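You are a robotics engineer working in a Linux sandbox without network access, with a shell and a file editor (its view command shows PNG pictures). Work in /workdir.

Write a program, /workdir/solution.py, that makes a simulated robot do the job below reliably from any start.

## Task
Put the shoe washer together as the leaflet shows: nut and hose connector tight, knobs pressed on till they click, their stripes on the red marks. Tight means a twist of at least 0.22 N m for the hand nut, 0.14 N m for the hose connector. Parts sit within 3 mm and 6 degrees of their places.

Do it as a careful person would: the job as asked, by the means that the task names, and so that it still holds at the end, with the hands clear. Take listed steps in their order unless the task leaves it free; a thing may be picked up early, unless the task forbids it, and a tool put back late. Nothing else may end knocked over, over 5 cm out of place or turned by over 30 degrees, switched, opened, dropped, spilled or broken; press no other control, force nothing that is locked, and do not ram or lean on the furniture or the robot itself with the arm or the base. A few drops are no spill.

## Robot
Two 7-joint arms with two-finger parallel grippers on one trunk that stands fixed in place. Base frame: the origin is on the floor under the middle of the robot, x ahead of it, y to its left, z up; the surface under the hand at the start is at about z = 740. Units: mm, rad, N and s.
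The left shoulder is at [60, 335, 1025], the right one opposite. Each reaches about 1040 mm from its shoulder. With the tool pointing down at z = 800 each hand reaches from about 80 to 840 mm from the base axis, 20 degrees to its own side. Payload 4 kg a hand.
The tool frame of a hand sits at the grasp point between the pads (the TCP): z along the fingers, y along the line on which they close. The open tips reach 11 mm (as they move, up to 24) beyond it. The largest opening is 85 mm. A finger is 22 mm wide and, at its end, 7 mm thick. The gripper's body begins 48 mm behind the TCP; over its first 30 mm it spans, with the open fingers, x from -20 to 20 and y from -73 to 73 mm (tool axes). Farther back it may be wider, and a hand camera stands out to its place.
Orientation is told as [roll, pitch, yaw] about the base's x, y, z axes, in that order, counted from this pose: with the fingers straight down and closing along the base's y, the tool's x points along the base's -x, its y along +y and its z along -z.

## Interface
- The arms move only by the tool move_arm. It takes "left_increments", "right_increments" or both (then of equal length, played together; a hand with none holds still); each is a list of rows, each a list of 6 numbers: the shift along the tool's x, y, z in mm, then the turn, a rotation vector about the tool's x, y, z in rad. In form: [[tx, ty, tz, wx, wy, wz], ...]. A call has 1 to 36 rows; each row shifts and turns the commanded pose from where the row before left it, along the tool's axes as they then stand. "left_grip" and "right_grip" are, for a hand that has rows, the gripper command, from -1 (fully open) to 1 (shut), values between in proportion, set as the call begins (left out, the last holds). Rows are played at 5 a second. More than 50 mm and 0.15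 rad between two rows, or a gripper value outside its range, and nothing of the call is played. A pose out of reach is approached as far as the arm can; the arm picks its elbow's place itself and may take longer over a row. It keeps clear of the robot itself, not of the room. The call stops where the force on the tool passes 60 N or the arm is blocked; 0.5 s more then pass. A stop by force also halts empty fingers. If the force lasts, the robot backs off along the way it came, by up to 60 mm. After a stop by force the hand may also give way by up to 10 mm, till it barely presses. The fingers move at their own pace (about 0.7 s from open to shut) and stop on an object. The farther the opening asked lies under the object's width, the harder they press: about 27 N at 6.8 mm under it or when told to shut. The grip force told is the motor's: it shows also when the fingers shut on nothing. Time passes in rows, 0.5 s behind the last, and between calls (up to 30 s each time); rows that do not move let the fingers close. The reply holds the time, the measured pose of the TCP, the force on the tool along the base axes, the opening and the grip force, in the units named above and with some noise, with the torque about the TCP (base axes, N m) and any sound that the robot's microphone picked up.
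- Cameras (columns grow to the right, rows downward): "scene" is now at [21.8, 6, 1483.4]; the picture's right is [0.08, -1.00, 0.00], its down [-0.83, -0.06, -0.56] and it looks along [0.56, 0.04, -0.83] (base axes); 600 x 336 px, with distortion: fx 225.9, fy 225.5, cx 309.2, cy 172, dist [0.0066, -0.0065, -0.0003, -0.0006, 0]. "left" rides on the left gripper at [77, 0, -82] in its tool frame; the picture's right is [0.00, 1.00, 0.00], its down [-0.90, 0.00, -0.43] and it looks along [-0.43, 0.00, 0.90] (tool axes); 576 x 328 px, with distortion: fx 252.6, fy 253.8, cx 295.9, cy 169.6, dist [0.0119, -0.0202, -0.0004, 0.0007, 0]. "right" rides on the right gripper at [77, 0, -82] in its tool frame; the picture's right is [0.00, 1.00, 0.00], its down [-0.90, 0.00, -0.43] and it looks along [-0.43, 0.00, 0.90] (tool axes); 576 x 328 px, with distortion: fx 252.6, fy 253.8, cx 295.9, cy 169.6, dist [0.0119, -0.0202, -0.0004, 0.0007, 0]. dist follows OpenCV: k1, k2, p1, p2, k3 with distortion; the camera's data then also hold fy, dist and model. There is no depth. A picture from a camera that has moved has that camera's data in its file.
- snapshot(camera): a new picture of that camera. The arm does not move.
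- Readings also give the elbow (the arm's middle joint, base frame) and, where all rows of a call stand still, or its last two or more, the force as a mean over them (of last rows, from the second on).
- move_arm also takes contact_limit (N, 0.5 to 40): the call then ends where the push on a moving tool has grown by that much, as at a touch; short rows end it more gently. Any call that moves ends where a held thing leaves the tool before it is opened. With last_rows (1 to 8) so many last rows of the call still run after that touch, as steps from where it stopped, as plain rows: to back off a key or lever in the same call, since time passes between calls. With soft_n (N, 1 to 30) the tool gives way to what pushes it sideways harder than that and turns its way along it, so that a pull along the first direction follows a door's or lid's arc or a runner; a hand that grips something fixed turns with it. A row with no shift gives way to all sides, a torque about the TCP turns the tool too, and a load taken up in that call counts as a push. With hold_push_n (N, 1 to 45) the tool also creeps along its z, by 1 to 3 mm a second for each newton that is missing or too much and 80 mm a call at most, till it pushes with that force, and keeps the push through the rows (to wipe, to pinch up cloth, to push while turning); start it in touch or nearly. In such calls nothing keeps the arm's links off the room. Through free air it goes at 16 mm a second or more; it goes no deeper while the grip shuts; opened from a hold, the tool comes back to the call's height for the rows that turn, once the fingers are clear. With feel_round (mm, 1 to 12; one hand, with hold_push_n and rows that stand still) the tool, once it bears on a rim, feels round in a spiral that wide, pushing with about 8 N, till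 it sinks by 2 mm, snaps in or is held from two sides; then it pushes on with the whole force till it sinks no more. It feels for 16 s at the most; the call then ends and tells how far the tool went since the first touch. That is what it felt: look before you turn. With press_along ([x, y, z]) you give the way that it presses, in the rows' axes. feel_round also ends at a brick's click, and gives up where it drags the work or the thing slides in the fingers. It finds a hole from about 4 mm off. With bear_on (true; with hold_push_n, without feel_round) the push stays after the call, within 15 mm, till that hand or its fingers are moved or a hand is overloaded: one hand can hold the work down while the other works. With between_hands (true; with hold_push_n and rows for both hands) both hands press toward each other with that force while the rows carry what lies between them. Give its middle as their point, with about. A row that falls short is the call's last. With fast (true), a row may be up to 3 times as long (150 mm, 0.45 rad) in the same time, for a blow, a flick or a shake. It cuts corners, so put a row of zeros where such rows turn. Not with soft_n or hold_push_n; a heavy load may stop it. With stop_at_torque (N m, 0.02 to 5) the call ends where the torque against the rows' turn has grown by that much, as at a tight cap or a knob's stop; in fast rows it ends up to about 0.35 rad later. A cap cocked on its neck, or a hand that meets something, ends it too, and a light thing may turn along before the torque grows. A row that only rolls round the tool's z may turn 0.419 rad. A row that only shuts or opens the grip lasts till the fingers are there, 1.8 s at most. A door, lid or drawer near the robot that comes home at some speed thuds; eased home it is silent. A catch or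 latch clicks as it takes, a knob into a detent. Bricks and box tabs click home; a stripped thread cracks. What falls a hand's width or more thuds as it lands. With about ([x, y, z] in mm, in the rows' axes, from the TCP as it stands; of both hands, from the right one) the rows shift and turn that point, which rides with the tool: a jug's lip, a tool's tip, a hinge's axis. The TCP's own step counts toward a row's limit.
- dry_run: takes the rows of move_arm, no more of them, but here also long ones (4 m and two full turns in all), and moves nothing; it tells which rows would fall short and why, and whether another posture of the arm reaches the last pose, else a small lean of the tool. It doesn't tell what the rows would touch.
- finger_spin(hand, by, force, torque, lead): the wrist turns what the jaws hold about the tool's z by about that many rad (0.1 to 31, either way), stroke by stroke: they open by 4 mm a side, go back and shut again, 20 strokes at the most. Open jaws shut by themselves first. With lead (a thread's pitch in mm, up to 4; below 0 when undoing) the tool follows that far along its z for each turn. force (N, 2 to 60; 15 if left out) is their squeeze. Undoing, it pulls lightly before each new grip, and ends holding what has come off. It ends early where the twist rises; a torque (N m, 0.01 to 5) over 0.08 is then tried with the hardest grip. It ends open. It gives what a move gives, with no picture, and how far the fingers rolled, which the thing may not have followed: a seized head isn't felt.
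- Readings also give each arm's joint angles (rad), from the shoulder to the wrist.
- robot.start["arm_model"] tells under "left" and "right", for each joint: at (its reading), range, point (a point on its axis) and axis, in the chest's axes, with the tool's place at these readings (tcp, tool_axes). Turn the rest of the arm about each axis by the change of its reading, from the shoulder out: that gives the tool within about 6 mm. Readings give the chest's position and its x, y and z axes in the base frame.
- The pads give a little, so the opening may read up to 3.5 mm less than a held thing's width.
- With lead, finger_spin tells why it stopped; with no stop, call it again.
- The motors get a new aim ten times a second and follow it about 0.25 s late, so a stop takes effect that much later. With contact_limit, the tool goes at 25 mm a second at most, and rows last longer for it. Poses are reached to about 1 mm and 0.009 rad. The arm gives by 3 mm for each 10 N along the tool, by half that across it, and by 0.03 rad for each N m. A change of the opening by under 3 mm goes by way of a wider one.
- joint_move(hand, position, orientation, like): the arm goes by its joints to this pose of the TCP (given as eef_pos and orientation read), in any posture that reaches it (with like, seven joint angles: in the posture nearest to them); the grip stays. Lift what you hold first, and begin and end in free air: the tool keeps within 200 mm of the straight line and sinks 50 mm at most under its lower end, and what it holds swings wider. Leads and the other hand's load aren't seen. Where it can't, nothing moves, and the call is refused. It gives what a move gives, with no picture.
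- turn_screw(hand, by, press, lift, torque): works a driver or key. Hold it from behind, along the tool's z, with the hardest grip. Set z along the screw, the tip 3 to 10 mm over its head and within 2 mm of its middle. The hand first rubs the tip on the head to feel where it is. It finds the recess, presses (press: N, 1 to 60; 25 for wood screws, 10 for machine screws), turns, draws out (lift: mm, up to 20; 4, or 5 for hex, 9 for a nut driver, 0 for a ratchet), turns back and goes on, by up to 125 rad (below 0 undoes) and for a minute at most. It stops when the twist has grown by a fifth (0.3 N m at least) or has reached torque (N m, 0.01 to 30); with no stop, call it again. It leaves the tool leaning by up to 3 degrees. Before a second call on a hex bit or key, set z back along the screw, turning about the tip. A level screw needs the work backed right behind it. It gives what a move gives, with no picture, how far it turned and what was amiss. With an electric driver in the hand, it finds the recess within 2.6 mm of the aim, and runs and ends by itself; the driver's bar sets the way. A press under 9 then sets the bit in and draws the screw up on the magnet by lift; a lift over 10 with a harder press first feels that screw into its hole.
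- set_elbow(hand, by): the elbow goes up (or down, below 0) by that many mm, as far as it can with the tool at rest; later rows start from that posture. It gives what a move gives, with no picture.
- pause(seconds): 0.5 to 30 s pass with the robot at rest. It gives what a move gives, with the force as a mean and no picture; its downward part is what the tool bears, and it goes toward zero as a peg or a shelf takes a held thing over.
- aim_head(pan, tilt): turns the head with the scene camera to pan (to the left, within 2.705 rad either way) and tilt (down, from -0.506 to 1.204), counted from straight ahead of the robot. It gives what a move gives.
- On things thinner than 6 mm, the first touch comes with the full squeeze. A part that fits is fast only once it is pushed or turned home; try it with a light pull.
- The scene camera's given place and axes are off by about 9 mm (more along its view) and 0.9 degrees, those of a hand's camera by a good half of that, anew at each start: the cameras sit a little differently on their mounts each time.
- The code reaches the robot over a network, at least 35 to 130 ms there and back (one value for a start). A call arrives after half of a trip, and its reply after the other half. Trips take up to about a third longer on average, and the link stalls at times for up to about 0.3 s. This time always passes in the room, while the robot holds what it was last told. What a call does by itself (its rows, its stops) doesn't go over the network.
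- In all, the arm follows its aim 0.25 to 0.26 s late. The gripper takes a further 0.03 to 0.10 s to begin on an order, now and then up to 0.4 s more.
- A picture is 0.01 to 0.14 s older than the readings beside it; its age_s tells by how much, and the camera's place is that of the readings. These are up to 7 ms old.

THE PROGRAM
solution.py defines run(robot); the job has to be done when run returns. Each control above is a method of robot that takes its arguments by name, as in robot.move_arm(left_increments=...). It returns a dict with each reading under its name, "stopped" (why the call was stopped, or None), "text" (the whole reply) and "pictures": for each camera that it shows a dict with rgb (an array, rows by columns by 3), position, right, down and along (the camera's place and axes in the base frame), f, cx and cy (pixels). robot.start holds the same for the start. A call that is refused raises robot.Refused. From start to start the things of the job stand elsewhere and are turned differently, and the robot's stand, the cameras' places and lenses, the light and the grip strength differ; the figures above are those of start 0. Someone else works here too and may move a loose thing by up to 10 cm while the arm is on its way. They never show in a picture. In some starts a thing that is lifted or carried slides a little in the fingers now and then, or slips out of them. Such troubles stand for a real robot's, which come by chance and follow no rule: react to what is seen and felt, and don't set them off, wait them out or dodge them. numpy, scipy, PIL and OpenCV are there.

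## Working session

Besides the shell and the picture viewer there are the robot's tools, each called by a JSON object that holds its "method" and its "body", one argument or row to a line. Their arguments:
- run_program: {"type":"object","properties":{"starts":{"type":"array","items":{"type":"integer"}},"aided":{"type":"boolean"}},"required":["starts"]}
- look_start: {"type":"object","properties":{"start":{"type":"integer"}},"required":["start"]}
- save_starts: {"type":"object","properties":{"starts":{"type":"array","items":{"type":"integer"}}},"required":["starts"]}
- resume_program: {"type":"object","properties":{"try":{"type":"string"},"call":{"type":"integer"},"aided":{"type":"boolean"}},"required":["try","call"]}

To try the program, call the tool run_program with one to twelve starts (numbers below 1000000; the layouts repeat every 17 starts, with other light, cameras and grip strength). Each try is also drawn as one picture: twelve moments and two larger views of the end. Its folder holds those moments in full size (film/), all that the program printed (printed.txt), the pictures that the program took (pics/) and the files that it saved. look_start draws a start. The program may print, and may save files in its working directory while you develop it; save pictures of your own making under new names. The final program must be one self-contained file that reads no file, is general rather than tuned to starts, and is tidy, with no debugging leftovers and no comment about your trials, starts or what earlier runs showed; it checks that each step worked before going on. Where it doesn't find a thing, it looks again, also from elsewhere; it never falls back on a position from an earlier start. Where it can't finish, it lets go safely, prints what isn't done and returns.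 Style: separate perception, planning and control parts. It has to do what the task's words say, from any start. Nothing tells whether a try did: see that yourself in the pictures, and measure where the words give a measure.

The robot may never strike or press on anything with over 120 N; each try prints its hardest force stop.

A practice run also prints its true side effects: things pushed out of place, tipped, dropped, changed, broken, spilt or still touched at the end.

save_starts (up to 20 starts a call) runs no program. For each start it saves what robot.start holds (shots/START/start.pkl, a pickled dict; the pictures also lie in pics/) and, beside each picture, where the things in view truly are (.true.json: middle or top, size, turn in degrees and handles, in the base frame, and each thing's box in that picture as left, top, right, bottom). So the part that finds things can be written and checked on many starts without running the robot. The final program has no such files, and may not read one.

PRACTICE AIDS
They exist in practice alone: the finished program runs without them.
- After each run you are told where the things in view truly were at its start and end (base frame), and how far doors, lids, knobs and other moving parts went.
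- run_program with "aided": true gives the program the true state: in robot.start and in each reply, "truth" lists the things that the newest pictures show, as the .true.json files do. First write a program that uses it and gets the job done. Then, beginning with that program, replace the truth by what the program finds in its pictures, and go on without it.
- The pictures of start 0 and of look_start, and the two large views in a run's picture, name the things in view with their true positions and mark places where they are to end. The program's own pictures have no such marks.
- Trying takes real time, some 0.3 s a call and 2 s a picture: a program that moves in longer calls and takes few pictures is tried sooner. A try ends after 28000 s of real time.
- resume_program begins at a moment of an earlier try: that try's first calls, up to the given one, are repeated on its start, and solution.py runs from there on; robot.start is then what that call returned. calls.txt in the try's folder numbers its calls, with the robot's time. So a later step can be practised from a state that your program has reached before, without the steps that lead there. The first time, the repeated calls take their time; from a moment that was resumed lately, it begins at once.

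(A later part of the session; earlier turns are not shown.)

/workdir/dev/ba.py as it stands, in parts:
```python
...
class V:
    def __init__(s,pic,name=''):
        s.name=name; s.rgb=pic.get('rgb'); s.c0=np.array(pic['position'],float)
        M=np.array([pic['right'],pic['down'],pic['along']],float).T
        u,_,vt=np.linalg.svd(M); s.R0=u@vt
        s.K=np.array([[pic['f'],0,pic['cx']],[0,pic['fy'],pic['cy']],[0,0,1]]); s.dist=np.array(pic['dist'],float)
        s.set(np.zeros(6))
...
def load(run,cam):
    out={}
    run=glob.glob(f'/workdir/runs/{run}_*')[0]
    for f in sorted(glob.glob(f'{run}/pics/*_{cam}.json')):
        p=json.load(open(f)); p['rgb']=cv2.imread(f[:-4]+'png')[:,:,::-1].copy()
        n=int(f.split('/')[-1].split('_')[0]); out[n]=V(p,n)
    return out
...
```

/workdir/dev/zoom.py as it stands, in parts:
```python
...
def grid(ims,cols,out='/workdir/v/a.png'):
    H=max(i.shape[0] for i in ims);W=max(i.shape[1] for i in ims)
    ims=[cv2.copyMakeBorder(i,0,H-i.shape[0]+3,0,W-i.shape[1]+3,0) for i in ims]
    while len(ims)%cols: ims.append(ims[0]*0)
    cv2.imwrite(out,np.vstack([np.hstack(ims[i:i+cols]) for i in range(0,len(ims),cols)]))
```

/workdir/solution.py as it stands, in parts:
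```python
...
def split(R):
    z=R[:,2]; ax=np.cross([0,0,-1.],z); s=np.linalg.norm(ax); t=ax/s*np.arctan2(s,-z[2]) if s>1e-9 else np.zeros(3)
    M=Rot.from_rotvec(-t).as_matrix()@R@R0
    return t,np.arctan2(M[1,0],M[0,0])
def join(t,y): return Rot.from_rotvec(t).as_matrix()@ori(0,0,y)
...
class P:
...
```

View /workdir/v/a.png

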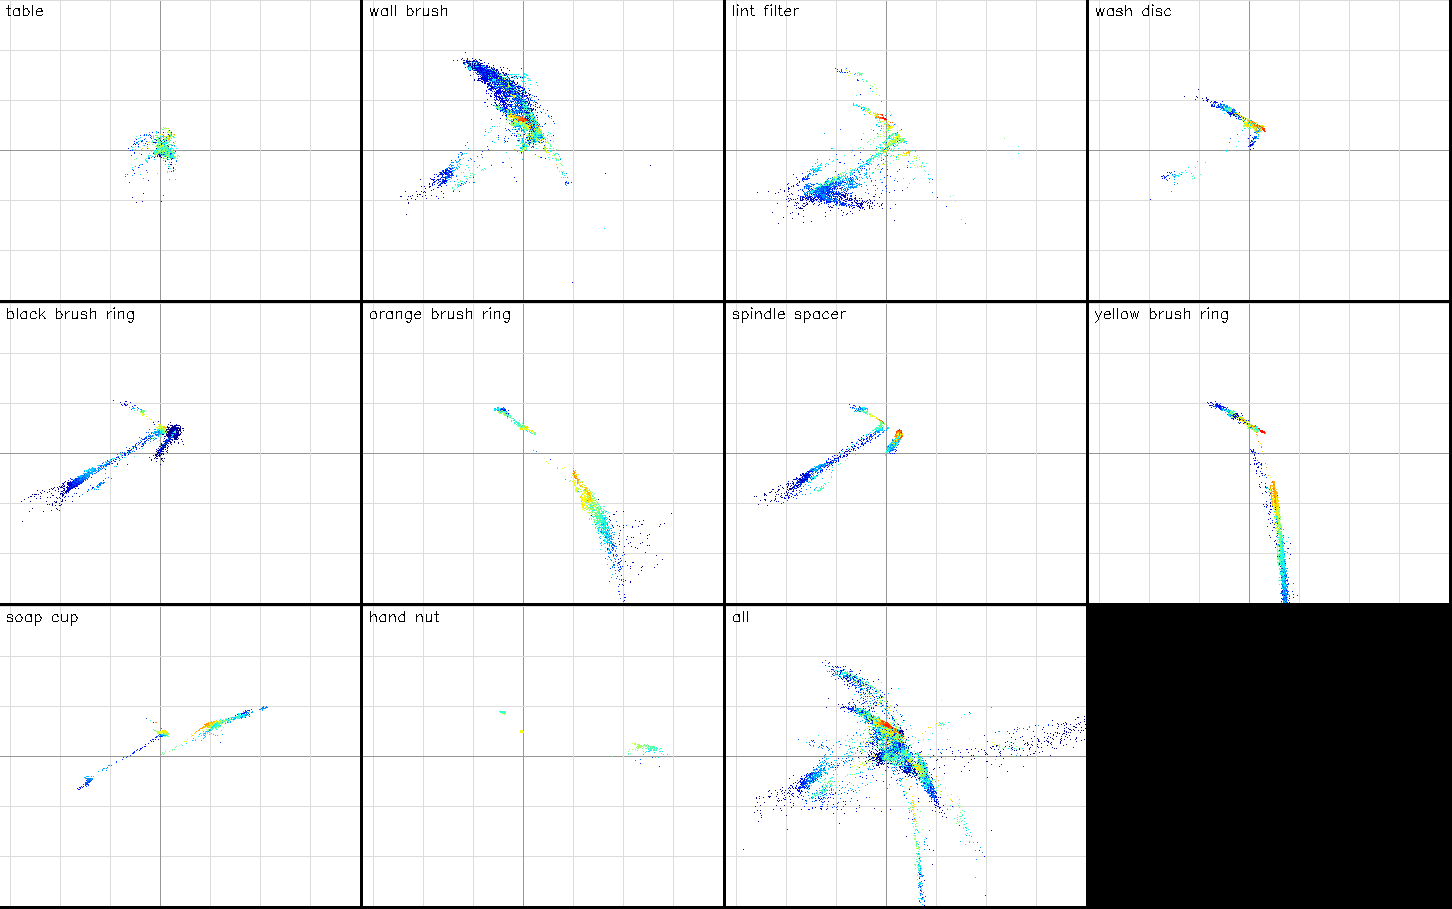

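```bash
mkdir -p /workdir/src; cd /workdir/src; cat > 00_head.py <<'EOF'
"""Puts the shoe washer together as its leaflet shows.

The file has five parts: geometry, the shapes of the things, perception, planning and control.
Lengths are in mm, angles in rad, and a pose is a 4 x 4 matrix in the base frame.
"""
import itertools
from dataclasses import dataclass, field
from functools import cached_property, lru_cache

import cv2
import numpy as np
from scipy import ndimage
from scipy.spatial.transform import Rotation

SIDES = ("left", "right")
UP = np.array([0.0, 0.0, 1.0])
deg = np.radians
EOF
cat > 10_geometry.py <<'EOF'
# ======================================================================================
# Geometry
# ======================================================================================

def frame(position=(0, 0, 0), rotation=None):
    pose = np.eye(4)
    pose[:3, 3] = position
    if rotation is not None:
        pose[:3, :3] = rotation
    return pose


def shift(x=0.0, y=0.0, z=0.0):
    return frame((x, y, z))


def turn(x=0.0, y=0.0, z=0.0):
    """The pose that turns by the rotation vector (x, y, z)."""
    return frame(rotation=cv2.Rodrigues(np.array([x, y, z], float))[0])


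def nudge(step):
    """The pose of a shift and a rotation vector, given as six numbers."""
    return shift(*step[:3]) @ turn(*step[3:6])


def inverse(pose):
    return frame(-pose[:3, :3].T @ pose[:3, 3], pose[:3, :3].T)


def apply(pose, points):
    return np.asarray(points, float) @ pose[:3, :3].T + pose[:3, 3]


def step_between(start, end):
    """Shift and rotation vector from one pose to another, in the axes of the first."""
    delta = inverse(start) @ end
    return np.r_[delta[:3, 3], Rotation.from_matrix(delta[:3, :3]).as_rotvec()]


def gap(first, second):
    """Distance and angle between two poses."""
    step = step_between(first, second)
    return norm(step[:3]), norm(step[3:])


def blend(start, end, share):
    return start @ nudge(step_between(start, end) * share)


def raised(pose, height):
    return shift(z=height) @ pose


def norm(vectors):
    return np.linalg.norm(vectors, axis=-1)


def unit(vectors):
    return vectors / np.maximum(norm(vectors), 1e-9)[..., None]


def dot(first, second):
    return (first * second).sum(-1)


def wrap(angle, period=2 * np.pi):
    return (angle + period / 2) % period - period / 2


def heading(pose):
    return np.arctan2(pose[1, 0], pose[0, 0])


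def lean(pose):
    """Angle between a pose's z axis and straight up."""
    return np.arccos(np.clip(pose[2, 2], -1, 1))


def swing(source, target):
    """The least rotation, as a pose, that takes one direction to another."""
    axis = np.cross(source, target)
    return turn(*unit(axis) * np.arctan2(norm(axis), dot(source, target)))


def ramp(values, low, high):
    """0 at `low`, 1 at `high`, and a straight line between."""
    return np.clip((values - low) / (high - low), 0, 1)


def rounded_outline(half_x, half_y, corner):
    count = int(np.ceil(2.2 * np.sqrt(corner))) + 1
    points = []
    for quarter, signs in enumerate(((1, 1), (-1, 1), (-1, -1), (1, -1))):
        angles = (quarter + np.linspace(0, 1, count)) * np.pi / 2
        middle = np.multiply(signs, (half_x - corner, half_y - corner))
        points += list(middle + corner * np.c_[np.cos(angles), np.sin(angles)])
    points = np.array(points)
    return points[norm(points - np.roll(points, 1, 0)) > 1e-6]


class Prism:
    """A convex outline, drawn out along z from `low` to `high`."""

    def __init__(self, outline, low, high):
        self.outline, self.low, self.high = outline, low, high
        self.sides = np.roll(outline, -1, 0) - outline
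        self.outward = unit(np.c_[self.sides[:, 1], -self.sides[:, 0], np.zeros(len(outline))])
        self.normals = np.vstack([self.outward, UP, -UP])
        self.offsets = np.r_[dot(self.outward[:, :2], outline), high, -low]
        self.corners = np.vstack([np.c_[outline, np.full(len(outline), z)] for z in (low, high)])

    def crossing(self, origin, rays):
        """Where rays enter and leave, and the faces they do it through."""
        slope = rays @ self.normals.T
        reach = (self.offsets - self.normals @ origin) / np.where(abs(slope) < 1e-9, 1e-9, slope)
        entering = np.where(slope <= -1e-9, reach, -np.inf)
        leaving = np.where(slope > -1e-9, reach, np.inf)
        return entering.max(1), leaving.min(1), entering.argmax(1), leaving.argmin(1)

    def rim(self, height, spacing):
        """Points round the outline at a height, and the outline's direction at each."""
        ends = np.cumsum(norm(self.sides))
        count = max(8, int(ends[-1] / spacing))
        along = (np.arange(count) + 0.5) * ends[-1] / count
        side = np.searchsorted(ends, along)
        direction = unit(self.sides[side])
        points = self.outline[side] + self.sides[side] - direction * (ends[side] - along)[:, None]
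        return np.c_[points, np.full(count, height)], np.c_[direction, np.zeros(count)]

    def uprights(self, eye, spacing):
        """Points on the upright edges that show from `eye`: sharp corners and the contour."""
        facing = self.offsets[:-2] < self.outward @ eye
        sharp = dot(self.outward, np.roll(self.outward, 1, 0)) < 0.75
        shown = (facing != np.roll(facing, 1)) | (sharp & facing)
        count = max(1, int((self.high - self.low) / spacing))
        heights = self.low + (np.arange(count) + 0.5) * (self.high - self.low) / count
        points = np.c_[np.repeat(self.outline[shown], count, 0), np.tile(heights, shown.sum())]
        return points, np.tile(UP, (len(points), 1))


class Solid:
    """An upright block with rounded corners, or a regular prism, maybe with a hole from above.

    `hole` is (half x, half y, corner radius, depth).  `edges` names the edges that are crisp
    enough to measure by: t(op), b(ottom), u(pright) and h(ole).
    """

    def __init__(self, colour, half, z, at=(0, 0), corner=0.0, hole=None, spin=0.0, sides=None,
                 edges="tbuh"):
        self.colour, self.half, self.z, self.corner, self.edges = colour, half, z, corner, edges
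        self.place = turn(z=spin) @ shift(*at)
        self.hole = hole
        if sides:
            angles = np.arange(sides) * 2 * np.pi / sides
            outline = half[0] * np.c_[np.cos(angles), np.sin(angles)]
        else:
            outline = rounded_outline(*half, corner)
        self.outer = Prism(self._placed(outline), *z)
        self.inner = hole and Prism(self._placed(rounded_outline(*hole[:3])), z[1] - hole[3], z[1] + 1)
        self.middle = apply(self.place, (0, 0, np.mean(z)))
        self.radius = norm(self.outer.corners - self.middle).max()

    def _placed(self, outline):
        return outline @ self.place[:2, :2].T + self.place[:2, 3]

    def hit(self, origin, rays):
        """Distance along each ray to this solid (inf for a miss) and the normal there."""
        enter, leave, face, _ = self.outer.crossing(origin, rays)
        normals = self.outer.normals[face]
        if self.inner:
            hole_enter, hole_leave, _, hole_face = self.inner.crossing(origin, rays)
            through = (hole_enter <= enter) & (enter < hole_leave)
            enter = np.where(through, hole_leave, enter)
            normals = np.where(through[:, None], -self.inner.normals[hole_face], normals)
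        return np.where((enter < leave - 1e-6) & (enter > 0), enter, np.inf), normals

    def distance(self, points):
        """Signed distance of points from this solid."""
        local = abs((points[..., :2] - self.place[:2, 3]) @ self.place[:2, :2])

        def across(half_x, half_y, corner):
            x, y = local[..., 0] - half_x + corner, local[..., 1] - half_y + corner
            return np.hypot(np.maximum(x, 0), np.maximum(y, 0)) + np.minimum(np.maximum(x, y), 0) - corner

        flat = across(*self.half, self.corner)
        if self.hole:
            floor = self.z[1] - self.hole[3]
            flat = np.maximum(flat, np.minimum(-across(*self.hole[:3]), points[..., 2] - floor))
        tall = abs(points[..., 2] - np.mean(self.z)) - np.ptp(self.z) / 2
        return np.hypot(np.maximum(flat, 0), np.maximum(tall, 0)) + np.minimum(np.maximum(flat, tall), 0)

    def edge_points(self, eye, spacing):
        found = [(np.zeros((0, 3)), np.zeros((0, 3)))]
        if "t" in self.edges:
            found.append(self.outer.rim(self.z[1], spacing))
        if "b" in self.edges:
            found.append(self.outer.rim(self.z[0], spacing))
        if "u" in self.edges:
            found.append(self.outer.uprights(eye, spacing))
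        if "h" in self.edges and self.inner:
            found.append(self.inner.rim(self.z[1], spacing))
        return np.vstack([points for points, _ in found]), np.vstack([along for _, along in found])


def cylinder(colour, radius, z, **more):
    return Solid(colour, (radius, radius), z, corner=radius, **more)


def block(colour, x, y, z, **more):
    return Solid(colour, (np.ptp(x) / 2, np.ptp(y) / 2), z, at=(np.mean(x), np.mean(y)), **more)


@dataclass(eq=False)
class Body:
    """Solids that stand somewhere together."""
    solids: tuple
    pose: np.ndarray

    def cast(self, origin, rays):
        """Distance to the first solid that each ray meets, its index (-1: none) and its normal."""
        origin, rays = apply(inverse(self.pose), origin), rays @ self.pose[:3, :3]
        depth, index, normals = np.full(len(rays), np.inf), np.full(len(rays), -1), np.zeros_like(rays)
        for number, solid in enumerate(self.solids):
            offset = solid.middle - origin
            near = np.flatnonzero(offset @ offset - (rays @ offset) ** 2 < solid.radius ** 2)
            if len(near):
                reach, normal = solid.hit(origin, rays[near])
                first = reach < depth[near]
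                depth[near[first]], index[near[first]], normals[near[first]] = reach[first], number, normal[first]
        return depth, index, normals @ self.pose[:3, :3].T

    def distance(self, points):
        local = apply(inverse(self.pose), points)
        return np.min([solid.distance(local) for solid in self.solids], axis=0)

    def corners(self):
        return apply(self.pose, np.vstack([solid.outer.corners for solid in self.solids]))


def first_hit(bodies, origin, rays):
    return np.min([np.full(len(rays), np.inf)] + [body.cast(origin, rays)[0] for body in bodies], axis=0)
EOF
cat > 20_shapes.py <<'EOF'
# ======================================================================================
# The shapes of the things
# ======================================================================================

# The washer's frame lies on the table under the spindle, with x toward the console.
TUB_INSIDE, TUB_OUTSIDE, TUB_FLOOR, TUB_TOP = 151.0, 156.0, 54.0, 234.0
SPINDLE_SEAT, SPINDLE_TOP, STUD_TOP = 56.0, 209.0, 228.0
RAIL_FOOT, RAIL_LIPS, RAIL_TOP = 70.0, 215.0, 221.0
SLOT_FRONT, SLOT_BACK = 139.5, 145.3
CONSOLE_TOP = 234.0
SHAFTS, HOLDER, INLET = ((190.0, 100.0), (190.0, 36.0)), (190.0, -36.0), (190.0, -100.0)
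RAILS = tuple((number * np.pi / 4, "filter" if number % 4 == 2 else "brush") for number in range(8))


def rail_solids(angle, colour):
    def piece(x, y, z, edges="t"):
        return block(colour, x, y, z, spin=angle, edges=edges)

    return [piece((SLOT_BACK, TUB_INSIDE), (-24, 24), (TUB_FLOOR, RAIL_TOP)),
            piece((SLOT_FRONT, SLOT_BACK), (20.8, 24), (TUB_FLOOR, RAIL_TOP)),
            piece((SLOT_FRONT, SLOT_BACK), (-24, -20.8), (TUB_FLOOR, RAIL_TOP)),
            piece((136.5, SLOT_FRONT), (13.5, 24), (TUB_FLOOR, RAIL_LIPS)),
            piece((136.5, SLOT_FRONT), (-24, -13.5), (TUB_FLOOR, RAIL_LIPS)),
            piece((122, SLOT_BACK), (-24, 24), (TUB_FLOOR, RAIL_FOOT))]


TUB = cylinder("casing", TUB_OUTSIDE, (0, TUB_TOP), edges="h",
               hole=(TUB_INSIDE, TUB_INSIDE, TUB_INSIDE, TUB_TOP - TUB_FLOOR))
CONSOLE = block("casing", (158, 222), (-130, 130), (0, CONSOLE_TOP), corner=6, edges="")
WASHER = (
    TUB, CONSOLE,
    cylinder("casing", 159, (0, 40), edges=""),
    cylinder("steel", 18, (TUB_FLOOR, SPINDLE_SEAT), edges="t"),
    Solid("steel", (7.5, 7.5), (SPINDLE_SEAT, SPINDLE_TOP), edges=""),
    cylinder("steel", 3.8, (SPINDLE_TOP, STUD_TOP), edges=""),
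    *(cylinder("steel", 3, (CONSOLE_TOP, CONSOLE_TOP + 9), at=at, edges="") for at in SHAFTS),
    *(block("red", (x + 18, x + 26), (y - 1, y + 1), (CONSOLE_TOP, CONSOLE_TOP + 0.2), edges="t") for x, y in SHAFTS),
    Solid("pale", (22, 22), (CONSOLE_TOP, CONSOLE_TOP + 13), at=HOLDER, corner=8, hole=(19, 19, 5, 13), edges="t"),
    cylinder("brass", 5, (CONSOLE_TOP, CONSOLE_TOP + 12), at=INLET, edges="tu"),
    *(solid for angle, kind in RAILS for solid in rail_solids(angle, "pale" if kind == "brush" else "green")))
EOF
cat > 30_vision.py <<'EOF'
# ======================================================================================
# Perception: pictures, colours and model fitting
# ======================================================================================

CAMERA_ON_TOOL = frame((77, 0, -82), turn(y=-deg(25.5))[:3, :3] @ np.array([[0, -1, 0], [1, 0, 0], [0, 0, 1]]))
TABLE_TINT = np.array([-0.15, -0.24])
# Hue range (degrees) and the saturations from which a colour begins to count and counts in full,
# in the plane of log(red / green) and log(blue / green).
HUES = {"blue": (108, 142, 0.22, 0.42), "green": (192, 228, 0.42, 0.62), "red": (-24, 2, 0.55, 0.85),
        "pink": (-2, 32, 0.15, 0.3), "orange": (-64, -38, 0.5, 0.8), "yellow": (-92, -72, 0.4, 0.7),
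        "brass": (-92, -66, 0.4, 0.65), "wood": (-68, -46, 0.3, 0.45), "pale": (125, 175, 0.06, 0.14)}


@dataclass
class Camera:
    """What has been learnt about a camera: how it really sits, and its colour cast."""
    mount: np.ndarray = field(default_factory=lambda: np.eye(4))
    cast: np.ndarray = field(default_factory=lambda: np.zeros(2))


class View:
    """One picture, with the means to go between its pixels and the room."""

    def __init__(self, picture, camera, screens=()):
        self.rgb, self.camera, self.screens = np.asarray(picture["rgb"], np.float32), camera, list(screens)
        axes = np.array([picture[name] for name in ("right", "down", "along")], float).T
        self.told = frame(picture["position"], Rotation.from_matrix(axes).as_matrix())
        self.focus = np.array([picture["f"], picture.get("fy", picture["f"])])
        self.centre = np.array([picture["cx"], picture["cy"]])
        self.lens = np.array(picture.get("dist", np.zeros(5)), float)
        self.size = np.array(self.rgb.shape[1::-1])
        self._evidence = {}

    @property
    def pose(self):
        return self.told @ self.camera.mount

    @property
    def eye(self):
        return self.pose[:3, 3]

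    def pixels(self, local):
        """Pixels of points given in the camera's frame; points behind it land far outside."""
        depth = np.maximum(local[..., 2], 1e-3)
        x, y = local[..., 0] / depth, local[..., 1] / depth
        k1, k2, p1, p2, k3 = self.lens
        square = np.minimum(x * x + y * y, 2.5)
        radial = 1 + square * (k1 + square * (k2 + square * k3))
        x, y = np.clip(x, -9, 9), np.clip(y, -9, 9)
        bent = np.stack([x * radial + 2 * p1 * x * y + p2 * (square + 2 * x * x),
                         y * radial + 2 * p2 * x * y + p1 * (square + 2 * y * y)], -1)
        return bent * self.focus + self.centre

    def project(self, points):
        return self.pixels(apply(inverse(self.pose), points))

    def rays(self, pixels):
        matrix = np.array([[self.focus[0], 0, self.centre[0]], [0, self.focus[1], self.centre[1]], [0, 0, 1]])
        flat = cv2.undistortPoints(np.array(pixels, float).reshape(-1, 1, 2), matrix, self.lens)[:, 0]
        return unit(np.c_[flat, np.ones(len(flat))]) @ self.pose[:3, :3].T

    def holds(self, pixels, border=1.0):
        return np.all((pixels >= border) & (pixels <= self.size - 1 - border), axis=-1)

    def sees(self, points, others=()):
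        """Which points lie in the picture with nothing known in front of them."""
        offsets = points - self.eye
        free = first_hit([*self.screens, *others], self.eye, unit(offsets)) > norm(offsets) - 2
        return free & self.holds(self.project(points))

    @cached_property
    def logs(self):
        return np.log(cv2.GaussianBlur(self.rgb, (0, 0), 0.6) + 6)

    @cached_property
    def tint(self):
        return self.logs[..., ::2] - self.logs[..., 1:2]

    @cached_property
    def light(self):
        return self.logs.mean(2)

    def evidence(self, colour):
        """How much each pixel looks like a colour, from 0 to 1; None for a colour that doesn't tell."""
        if colour not in self._evidence:
            found = self._rate(colour)
            self._evidence[colour] = None if found is None else found.astype(np.float32)
        return self._evidence[colour]

    def _rate(self, colour):
        tint = self.tint - self.camera.cast
        if colour in HUES:
            low, high, faint, full = HUES[colour]
            off = abs(wrap(np.degrees(np.arctan2(tint[..., 1], tint[..., 0])) - (low + high) / 2, 360))
            return ramp(off - (high - low) / 2, 7, 0) * ramp(norm(tint), faint, full)
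        if colour in ("white", "grey", "black"):
            neutral = ramp(norm(tint - (0, -0.01)), 0.19, 0.11)
            if colour == "black":
                return ramp(norm(tint - (0.01, 0.03)), 0.2, 0.1) * ramp(self.light - np.median(self.light), 0.1, -0.4)
            return neutral * ramp(self.light - np.median(self.light), -0.9, -0.4)
        return None


def sample(image, pixels):
    """Bicubic values of an image at a table of pixels."""
    table = np.ascontiguousarray(pixels, np.float32)
    return cv2.remap(image, table[..., 0], table[..., 1], cv2.INTER_CUBIC, borderMode=cv2.BORDER_REPLICATE)


class Edges:
    """The edges of a body that a view should show, and where the picture really has them."""

    def __init__(self, view, body, others=(), spacing=3.0):
        self.view = view
        eye = apply(inverse(body.pose), view.eye)
        found = [solid.edge_points(eye, spacing * norm(solid.middle - eye) / view.focus[0]) for solid in body.solids]
        local, along = (np.vstack(part) for part in zip(*found))
        points, along = apply(body.pose, local), along @ body.pose[:3, :3].T
        pixels = view.project(points)
        tangent = view.project(points + along) - pixels
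        distance = norm(points - view.eye)
        keep = view.holds(pixels, 3) & (norm(tangent) * distance > 0.1 * view.focus[0])
        self.local, self.pixels, self.tangent = local[keep], pixels[keep], unit(tangent[keep])
        self.normal = self.tangent[:, ::-1] * (1, -1)
        self.count = 0
        if keep.any():
            self._keep_real(body, [*view.screens, *others], distance[keep])

    def _keep_real(self, body, others, distance):
        """Keeps the edges in sight at which the colour or the slope of the surface changes."""
        flanks = np.vstack([self.pixels + offset * self.normal for offset in (-0.4, 0.4)])
        rays = self.view.rays(flanks)
        depth, index, normals = (part.reshape(2, len(distance), *part.shape[1:])
                                 for part in body.cast(self.view.eye, rays))
        wider = self.view.rays(np.vstack([self.pixels + offset * self.normal for offset in (-2, 2)]))
        screened = first_hit(others, self.view.eye, wider).reshape(2, -1).min(0) < distance + 2
        colours = np.array([solid.colour for solid in body.solids] + [""])[index]
        differs = (colours[0] != colours[1]) | (dot(normals[0], normals[1]) < 0.75)
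        keep = differs & ~screened & (depth.min(0) > distance - 3) & (depth.min(0) < distance + 12)
        self.local, self.pixels = self.local[keep], self.pixels[keep]
        self.tangent, self.normal = self.tangent[keep], self.normal[keep]
        self.colours, self.rise = colours[:, keep], (normals[1, keep, 2] - normals[0, keep, 2])
        self.count = int(keep.sum())

    def _slopes(self, image, steps, chosen=slice(None)):
        """Change of an image across each edge, at the given distances from it."""
        across = self.pixels[chosen, None] + self.normal[chosen, None] * steps[:, None]
        half, side = self.normal[chosen, None] * 0.7, self.tangent[chosen, None] * 0.8
        return sum(sample(image, across + half + offset) - sample(image, across - half + offset)
                   for offset in (-side, side)) / 2

    def _expected_change(self, steps):
        """How well the picture changes as the colours on both sides, or light from above, demand."""
        response = np.zeros((self.count, len(steps)))
        telling = np.zeros(self.count, bool)
        differs = self.colours[0] != self.colours[1]
        for colour in np.unique(self.colours):
            sign = (self.colours[1] == colour) * 1.0 - (self.colours[0] == colour)
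            chosen = differs & (sign != 0)
            if chosen.any() and self.view.evidence(colour) is not None:
                response[chosen] += sign[chosen, None] * self._slopes(self.view.evidence(colour), steps, chosen)
                telling |= chosen
        shaded = ~telling & (abs(self.rise) > 0.6) & np.all(self.colours != "", axis=0)
        if shaded.any():
            response[shaded] = 1.5 * np.sign(self.rise[shaded, None]) * self._slopes(self.view.light, steps, shaded)
        return response

    def measure(self, reach):
        """Finds each edge within `reach` pixels: by colour if that is far, else by contrast."""
        steps = np.arange(-reach, reach + 0.01, 0.25 if reach <= 2 else 0.5)
        if reach <= 2:
            response = norm(self._slopes(self.view.rgb, steps)) / 60
        else:
            response = self._expected_change(steps)
        before, middle, after = response[:, :-2], response[:, 1:-1], response[:, 2:]
        peaks = np.where((middle > before) & (middle >= after), np.minimum(middle, 0.8), 0)
        best = np.argmax(peaks * np.exp(-(steps[1:-1] / reach) ** 2), axis=1)
        rows = np.arange(self.count)
        before, middle, after = before[rows, best], middle[rows, best], after[rows, best]
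        between = np.clip((after - before) / np.maximum(2 * (2 * middle - before - after), 1e-6), -0.5, 0.5)
        self.found = self.pixels + self.normal * (steps[best + 1] + between * (steps[1] - steps[0]))[:, None]
        self.weight = ramp(peaks[rows, best], 0.06, 0.4)

    def misses(self, camera_from_body):
        return dot(self.view.pixels(apply(camera_from_body, self.local)) - self.found, self.normal)


def solve(misses, weights, spreads, drift, scale):
    """Robust least squares over small steps, each of which has a prior spread about `-drift`."""
    spreads, step = np.asarray(spreads, float), np.zeros(len(spreads))
    current = misses(step)
    jacobian = np.array([(misses(probe) - current) * 100 for probe in np.diag(spreads) / 100]).T
    for _ in range(5):
        weight = weights / (1 + ((current + jacobian @ step) / scale) ** 2) / max(scale, 0.7) ** 2
        normal = jacobian.T @ (weight[:, None] * jacobian) + np.eye(len(spreads))
        step = -np.linalg.solve(normal, jacobian.T @ (weight * current) + drift / spreads)
    return step * spreads, np.sqrt(np.diag(np.linalg.inv(normal))) * spreads


@dataclass
class Fit:
    pose: np.ndarray
    share: float        # of the expected edges, the share that lies where the pose puts it
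    doubt: np.ndarray   # standard deviation of the pose's six numbers


def fit_edges(views, body, spreads, reaches=(6, 3, 2, 1.5), others=(), pivot=None, cameras=(), spacing=3.0):
    """Moves a body till its edges lie on those in the views.

    `spreads` tell how far it may shift and turn in the axes of `pivot` (by default the room's axes
    at the body).  The mounts of `cameras` are corrected along with it.
    """
    if pivot is None:
        pivot = frame(body.pose[:3, 3])
    spreads = np.r_[spreads, np.tile([6, 6, 6, 0.015, 0.015, 0.015], len(cameras))]
    pose, drift, doubt, share = body.pose, np.zeros(len(spreads)), spreads, 0.0

    def moved(step):
        return pivot @ nudge(step) @ inverse(pivot) @ pose

    def misses(step):
        mounts = {id(camera): nudge(step[6 * number:]) for number, camera in enumerate(cameras, 1)}
        at = moved(step)
        return np.concatenate([group.misses(inverse(group.view.pose @ mounts.get(id(group.view.camera), np.eye(4))) @ at)
                               for group in groups])

    for reach in reaches:
        groups = [Edges(view, Body(body.solids, pose), others, spacing) for view in views]
        groups = [group for group in groups if group.count]
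        if not groups:
            return Fit(pose, 0.0, spreads[:6])
        for group in groups:
            group.measure(reach)
        weights = np.concatenate([group.weight for group in groups])
        step, doubt = solve(misses, weights, spreads, drift, max(0.4, reach / 4))
        share = float(np.mean((abs(misses(step)) < max(0.9, reach / 3)) & (weights > 0.15)))
        pose, drift = moved(step), drift + step
        for number, camera in enumerate(cameras, 1):
            camera.mount = camera.mount @ nudge(step[6 * number:])
    return Fit(pose, share, doubt[:6])
EOF
cat > ../build.py <<'EOF'
import glob,sys,os
os.chdir('/workdir')
parts=[open(f).read().strip('\n') for f in sorted(glob.glob('src/*.py'))]
code='\n\n\n'.join(parts)+'\n'
open('dev/sol.py','w').write(code)
extra=''.join('\n\n'+open(f).read() for f in sys.argv[1:] if f!='-n')
if '-n' not in sys.argv: open('solution.py','w').write(code+extra)
EOF
cd ..; python3 build.py -n; cat > dev/dv.py <<'EOF'
from sol import *
import glob,json,pickle,time
from zoom import grid
def rundir(run): return glob.glob(f'/workdir/runs/{int(run):03d}_*')[0]
def loadv(run,cams=None):
    cams=cams or {c:Camera() for c in ('left','right','scene')}; out={}
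    for f in sorted(glob.glob(f'{rundir(run)}/pics/*.json')):
        if 'true' in f: continue
        p=json.load(open(f)); p['rgb']=cv2.imread(f[:-4]+'png')[:,:,::-1].copy()
        n,c=f.split('/')[-1][:-5].split('_'); n=int(n)
        v=View(p,cams[c]); v.name=f'{n}{c[0]}'; v.side=c; out[n if n else c]=v
    return out,cams
def overlay(v,bodies,box=None,s=3,gain=1.3,others=(),pad=12,spacing=2.0,reach=None,size=None):
    Es=[Edges(v,b,others,spacing) for b in bodies]
    if box is None:
        px=np.vstack([v.project(b.corners()) for b in bodies]); lo=np.clip(px.min(0)-pad,0,v.size-20).astype(int); hi=np.clip(px.max(0)+pad,lo+10,v.size).astype(int); box=(*lo,*hi)
    if box=='all': box=(0,0,*v.size)
    x0,y0,x1,y1=box
    if size: s=size/max(x1-x0,y1-y0)
    M=np.array([[s,0,(0.5-x0)*s-0.5],[0,s,(0.5-y0)*s-0.5]],float)
    im=cv2.warpAffine(v.rgb[:,:,::-1].copy(),M,(int((x1-x0)*s),int((y1-y0)*s)),flags=cv2.INTER_CUBIC)
    im=np.clip(255*(np.maximum(im,0)/255.)**(1/gain),0,255).astype(np.uint8)
    T=lambda p:tuple(np.round(((np.array(p)-[x0,y0]+0.5)*s-0.5)*16).astype(int).tolist())
    for E in Es:
        if not E.count: continue
        for p,t in zip(E.pixels,E.tangent): cv2.line(im,T(p-t*.4),T(p+t*.4),(255,0,255),1,cv2.LINE_AA,4)
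        if reach:
            E.measure(reach)
            for p,w in zip(E.found,E.weight):
                if w>.1: cv2.circle(im,T(p),12,(0,255,255),-1,cv2.LINE_AA,4)
    cv2.putText(im,getattr(v,'name',''),(2,12),0,.45,(0,255,255),1)
    return im
def ps(T): return f'{np.round(T[:3,3],2).tolist()} yaw {np.degrees(heading(T)):.2f} lean {np.degrees(lean(T)):.1f}'
def fitdims(views,make,params,free,pose,spreads,cameras=(),iters=6,others=(),reaches=None,spacing=2.0):
    """offline: fit shape parameters too (edge points follow the solids' corners)"""
    params=dict(params)
    for it in range(iters):
        solids=make(params)
        reach=(reaches or [3,2,2,2,1.5,1.5,1.5,1.5,1.5])[it]
        pose=fit_edges(views,Body(solids,pose),spreads,(reach,),others=others,cameras=cameras).pose
        if reach>2: continue
        gs=[g for g in (Edges(v,Body(solids,pose),others,spacing) for v in views) if g.count]
        for g in gs: g.measure(reach)
        def dense(sol,eye):
            return [s.edge_points(eye,0.1) for s in sol]
        from scipy.spatial import cKDTree
        D=[]
        for g in gs:
            eye=apply(inverse(pose),g.view.eye); base=dense(solids,eye)
            own=np.concatenate([np.full(len(p),i) for i,(p,_) in enumerate(base)]); P=np.vstack([p for p,_ in base])
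            d0,i0=cKDTree(P).query(g.local); dl=[]
            for k in free:
                q=dict(params); q[k]+=0.3; alt=dense(make(q),eye); d=np.zeros_like(g.local)
                for i in np.unique(own[i0]):
                    m=own[i0]==i
                    if len(alt[i][0])==len(base[i][0]) and np.allclose(alt[i][0],base[i][0]): continue
                    _,j=cKDTree(alt[i][0]).query(g.local[m]); dd=alt[i][0][j]-P[i0[m]]; t=alt[i][1][j]; d[m]=(dd-t*dot(dd,t)[:,None])/0.3
                dl.append(d)
            D.append(np.array(dl))
        pv=frame(pose[:3,3]); nc=6+6*len(cameras)
        def mis(step):
            out=[]; mounts={id(c):nudge(step[6*n:]) for n,c in enumerate(cameras,1)}
            for g,d in zip(gs,D):
                T=inverse(g.view.pose@mounts.get(id(g.view.camera),np.eye(4)))@pv@nudge(step)@inverse(pv)@pose
                out.append(dot(g.view.pixels(apply(T,g.local+np.tensordot(step[nc:],d,1)))-g.found,g.normal))
            return np.concatenate(out)
        sp=np.r_[spreads,np.tile([6,6,6,.015,.015,.015],len(cameras)),np.full(len(free),1.)]
        w=np.concatenate([g.weight for g in gs])
        st,sd=solve(mis,w,sp,np.zeros(len(sp)),0.4)
        pose=pv@nudge(st)@inverse(pv)@pose
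        for n,c in enumerate(cameras,1): c.mount=c.mount@nudge(st[6*n:])
        for k,d in zip(free,st[nc:]): params[k]+=d
    print({k:(round(float(params[k]),2),round(float(e),2)) for k,e in zip(free,sd[nc:])},ps(pose),'share',np.mean((abs(mis(st))<.7)&(w>.15)).round(2))
    return params,pose
EOF
cd dev; cat > t.py <<'EOF'
from dv import *
V,cams=loadv(4)
x=np.load('cal004.npy')
fing=lambda v: Body(tuple(block('hand',(-13,13),y,(-30,12)) for y in ((41,60),(-60,-41)))+tuple(block('hand',(-21,21),y,(-90,-24)) for y in ((12,75),(-75,-12))),v.told@inverse(CAMERA_ON_TOOL))
for v in V.values():
    if v.side!='scene': v.screens=[fing(v)]
vs=[V[n] for n in (8,11,13,15,18,27)]
t=time.time()
f=fit_edges(vs,Body(WASHER,shift(451,1,740)),[5,5,1,1e-4,1e-4,.03],(10,6,4,3,2,2),cameras=[cams['left']],spacing=4)
print(time.time()-t,ps(f.pose),f.share,step_between(np.eye(4),cams['left'].mount).round(4),x.round(4))
cams['left'].mount=nudge(x)
grid([overlay(V[n],[Body(WASHER,shift(450,0,740))],'all',s=s) for n,s in ((13,3),)]+[overlay(V[55],[Body(WASHER,shift(450,0,740))],(0,0,576,230),s=3)],1)
EOF
python3 t.py
```

```text
1.084566593170166 [450.24, 0.11, 739.79] yaw -0.08 lean 0.0 0.8335684062059239 [ 2.4930e-01  7.0600e-02  6.1584e+00 -1.1200e-02  5.8000e-03 -9.8000e-03] [-0.0993  0.0713  5.4429 -0.0104  0.0077 -0.0101]
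```

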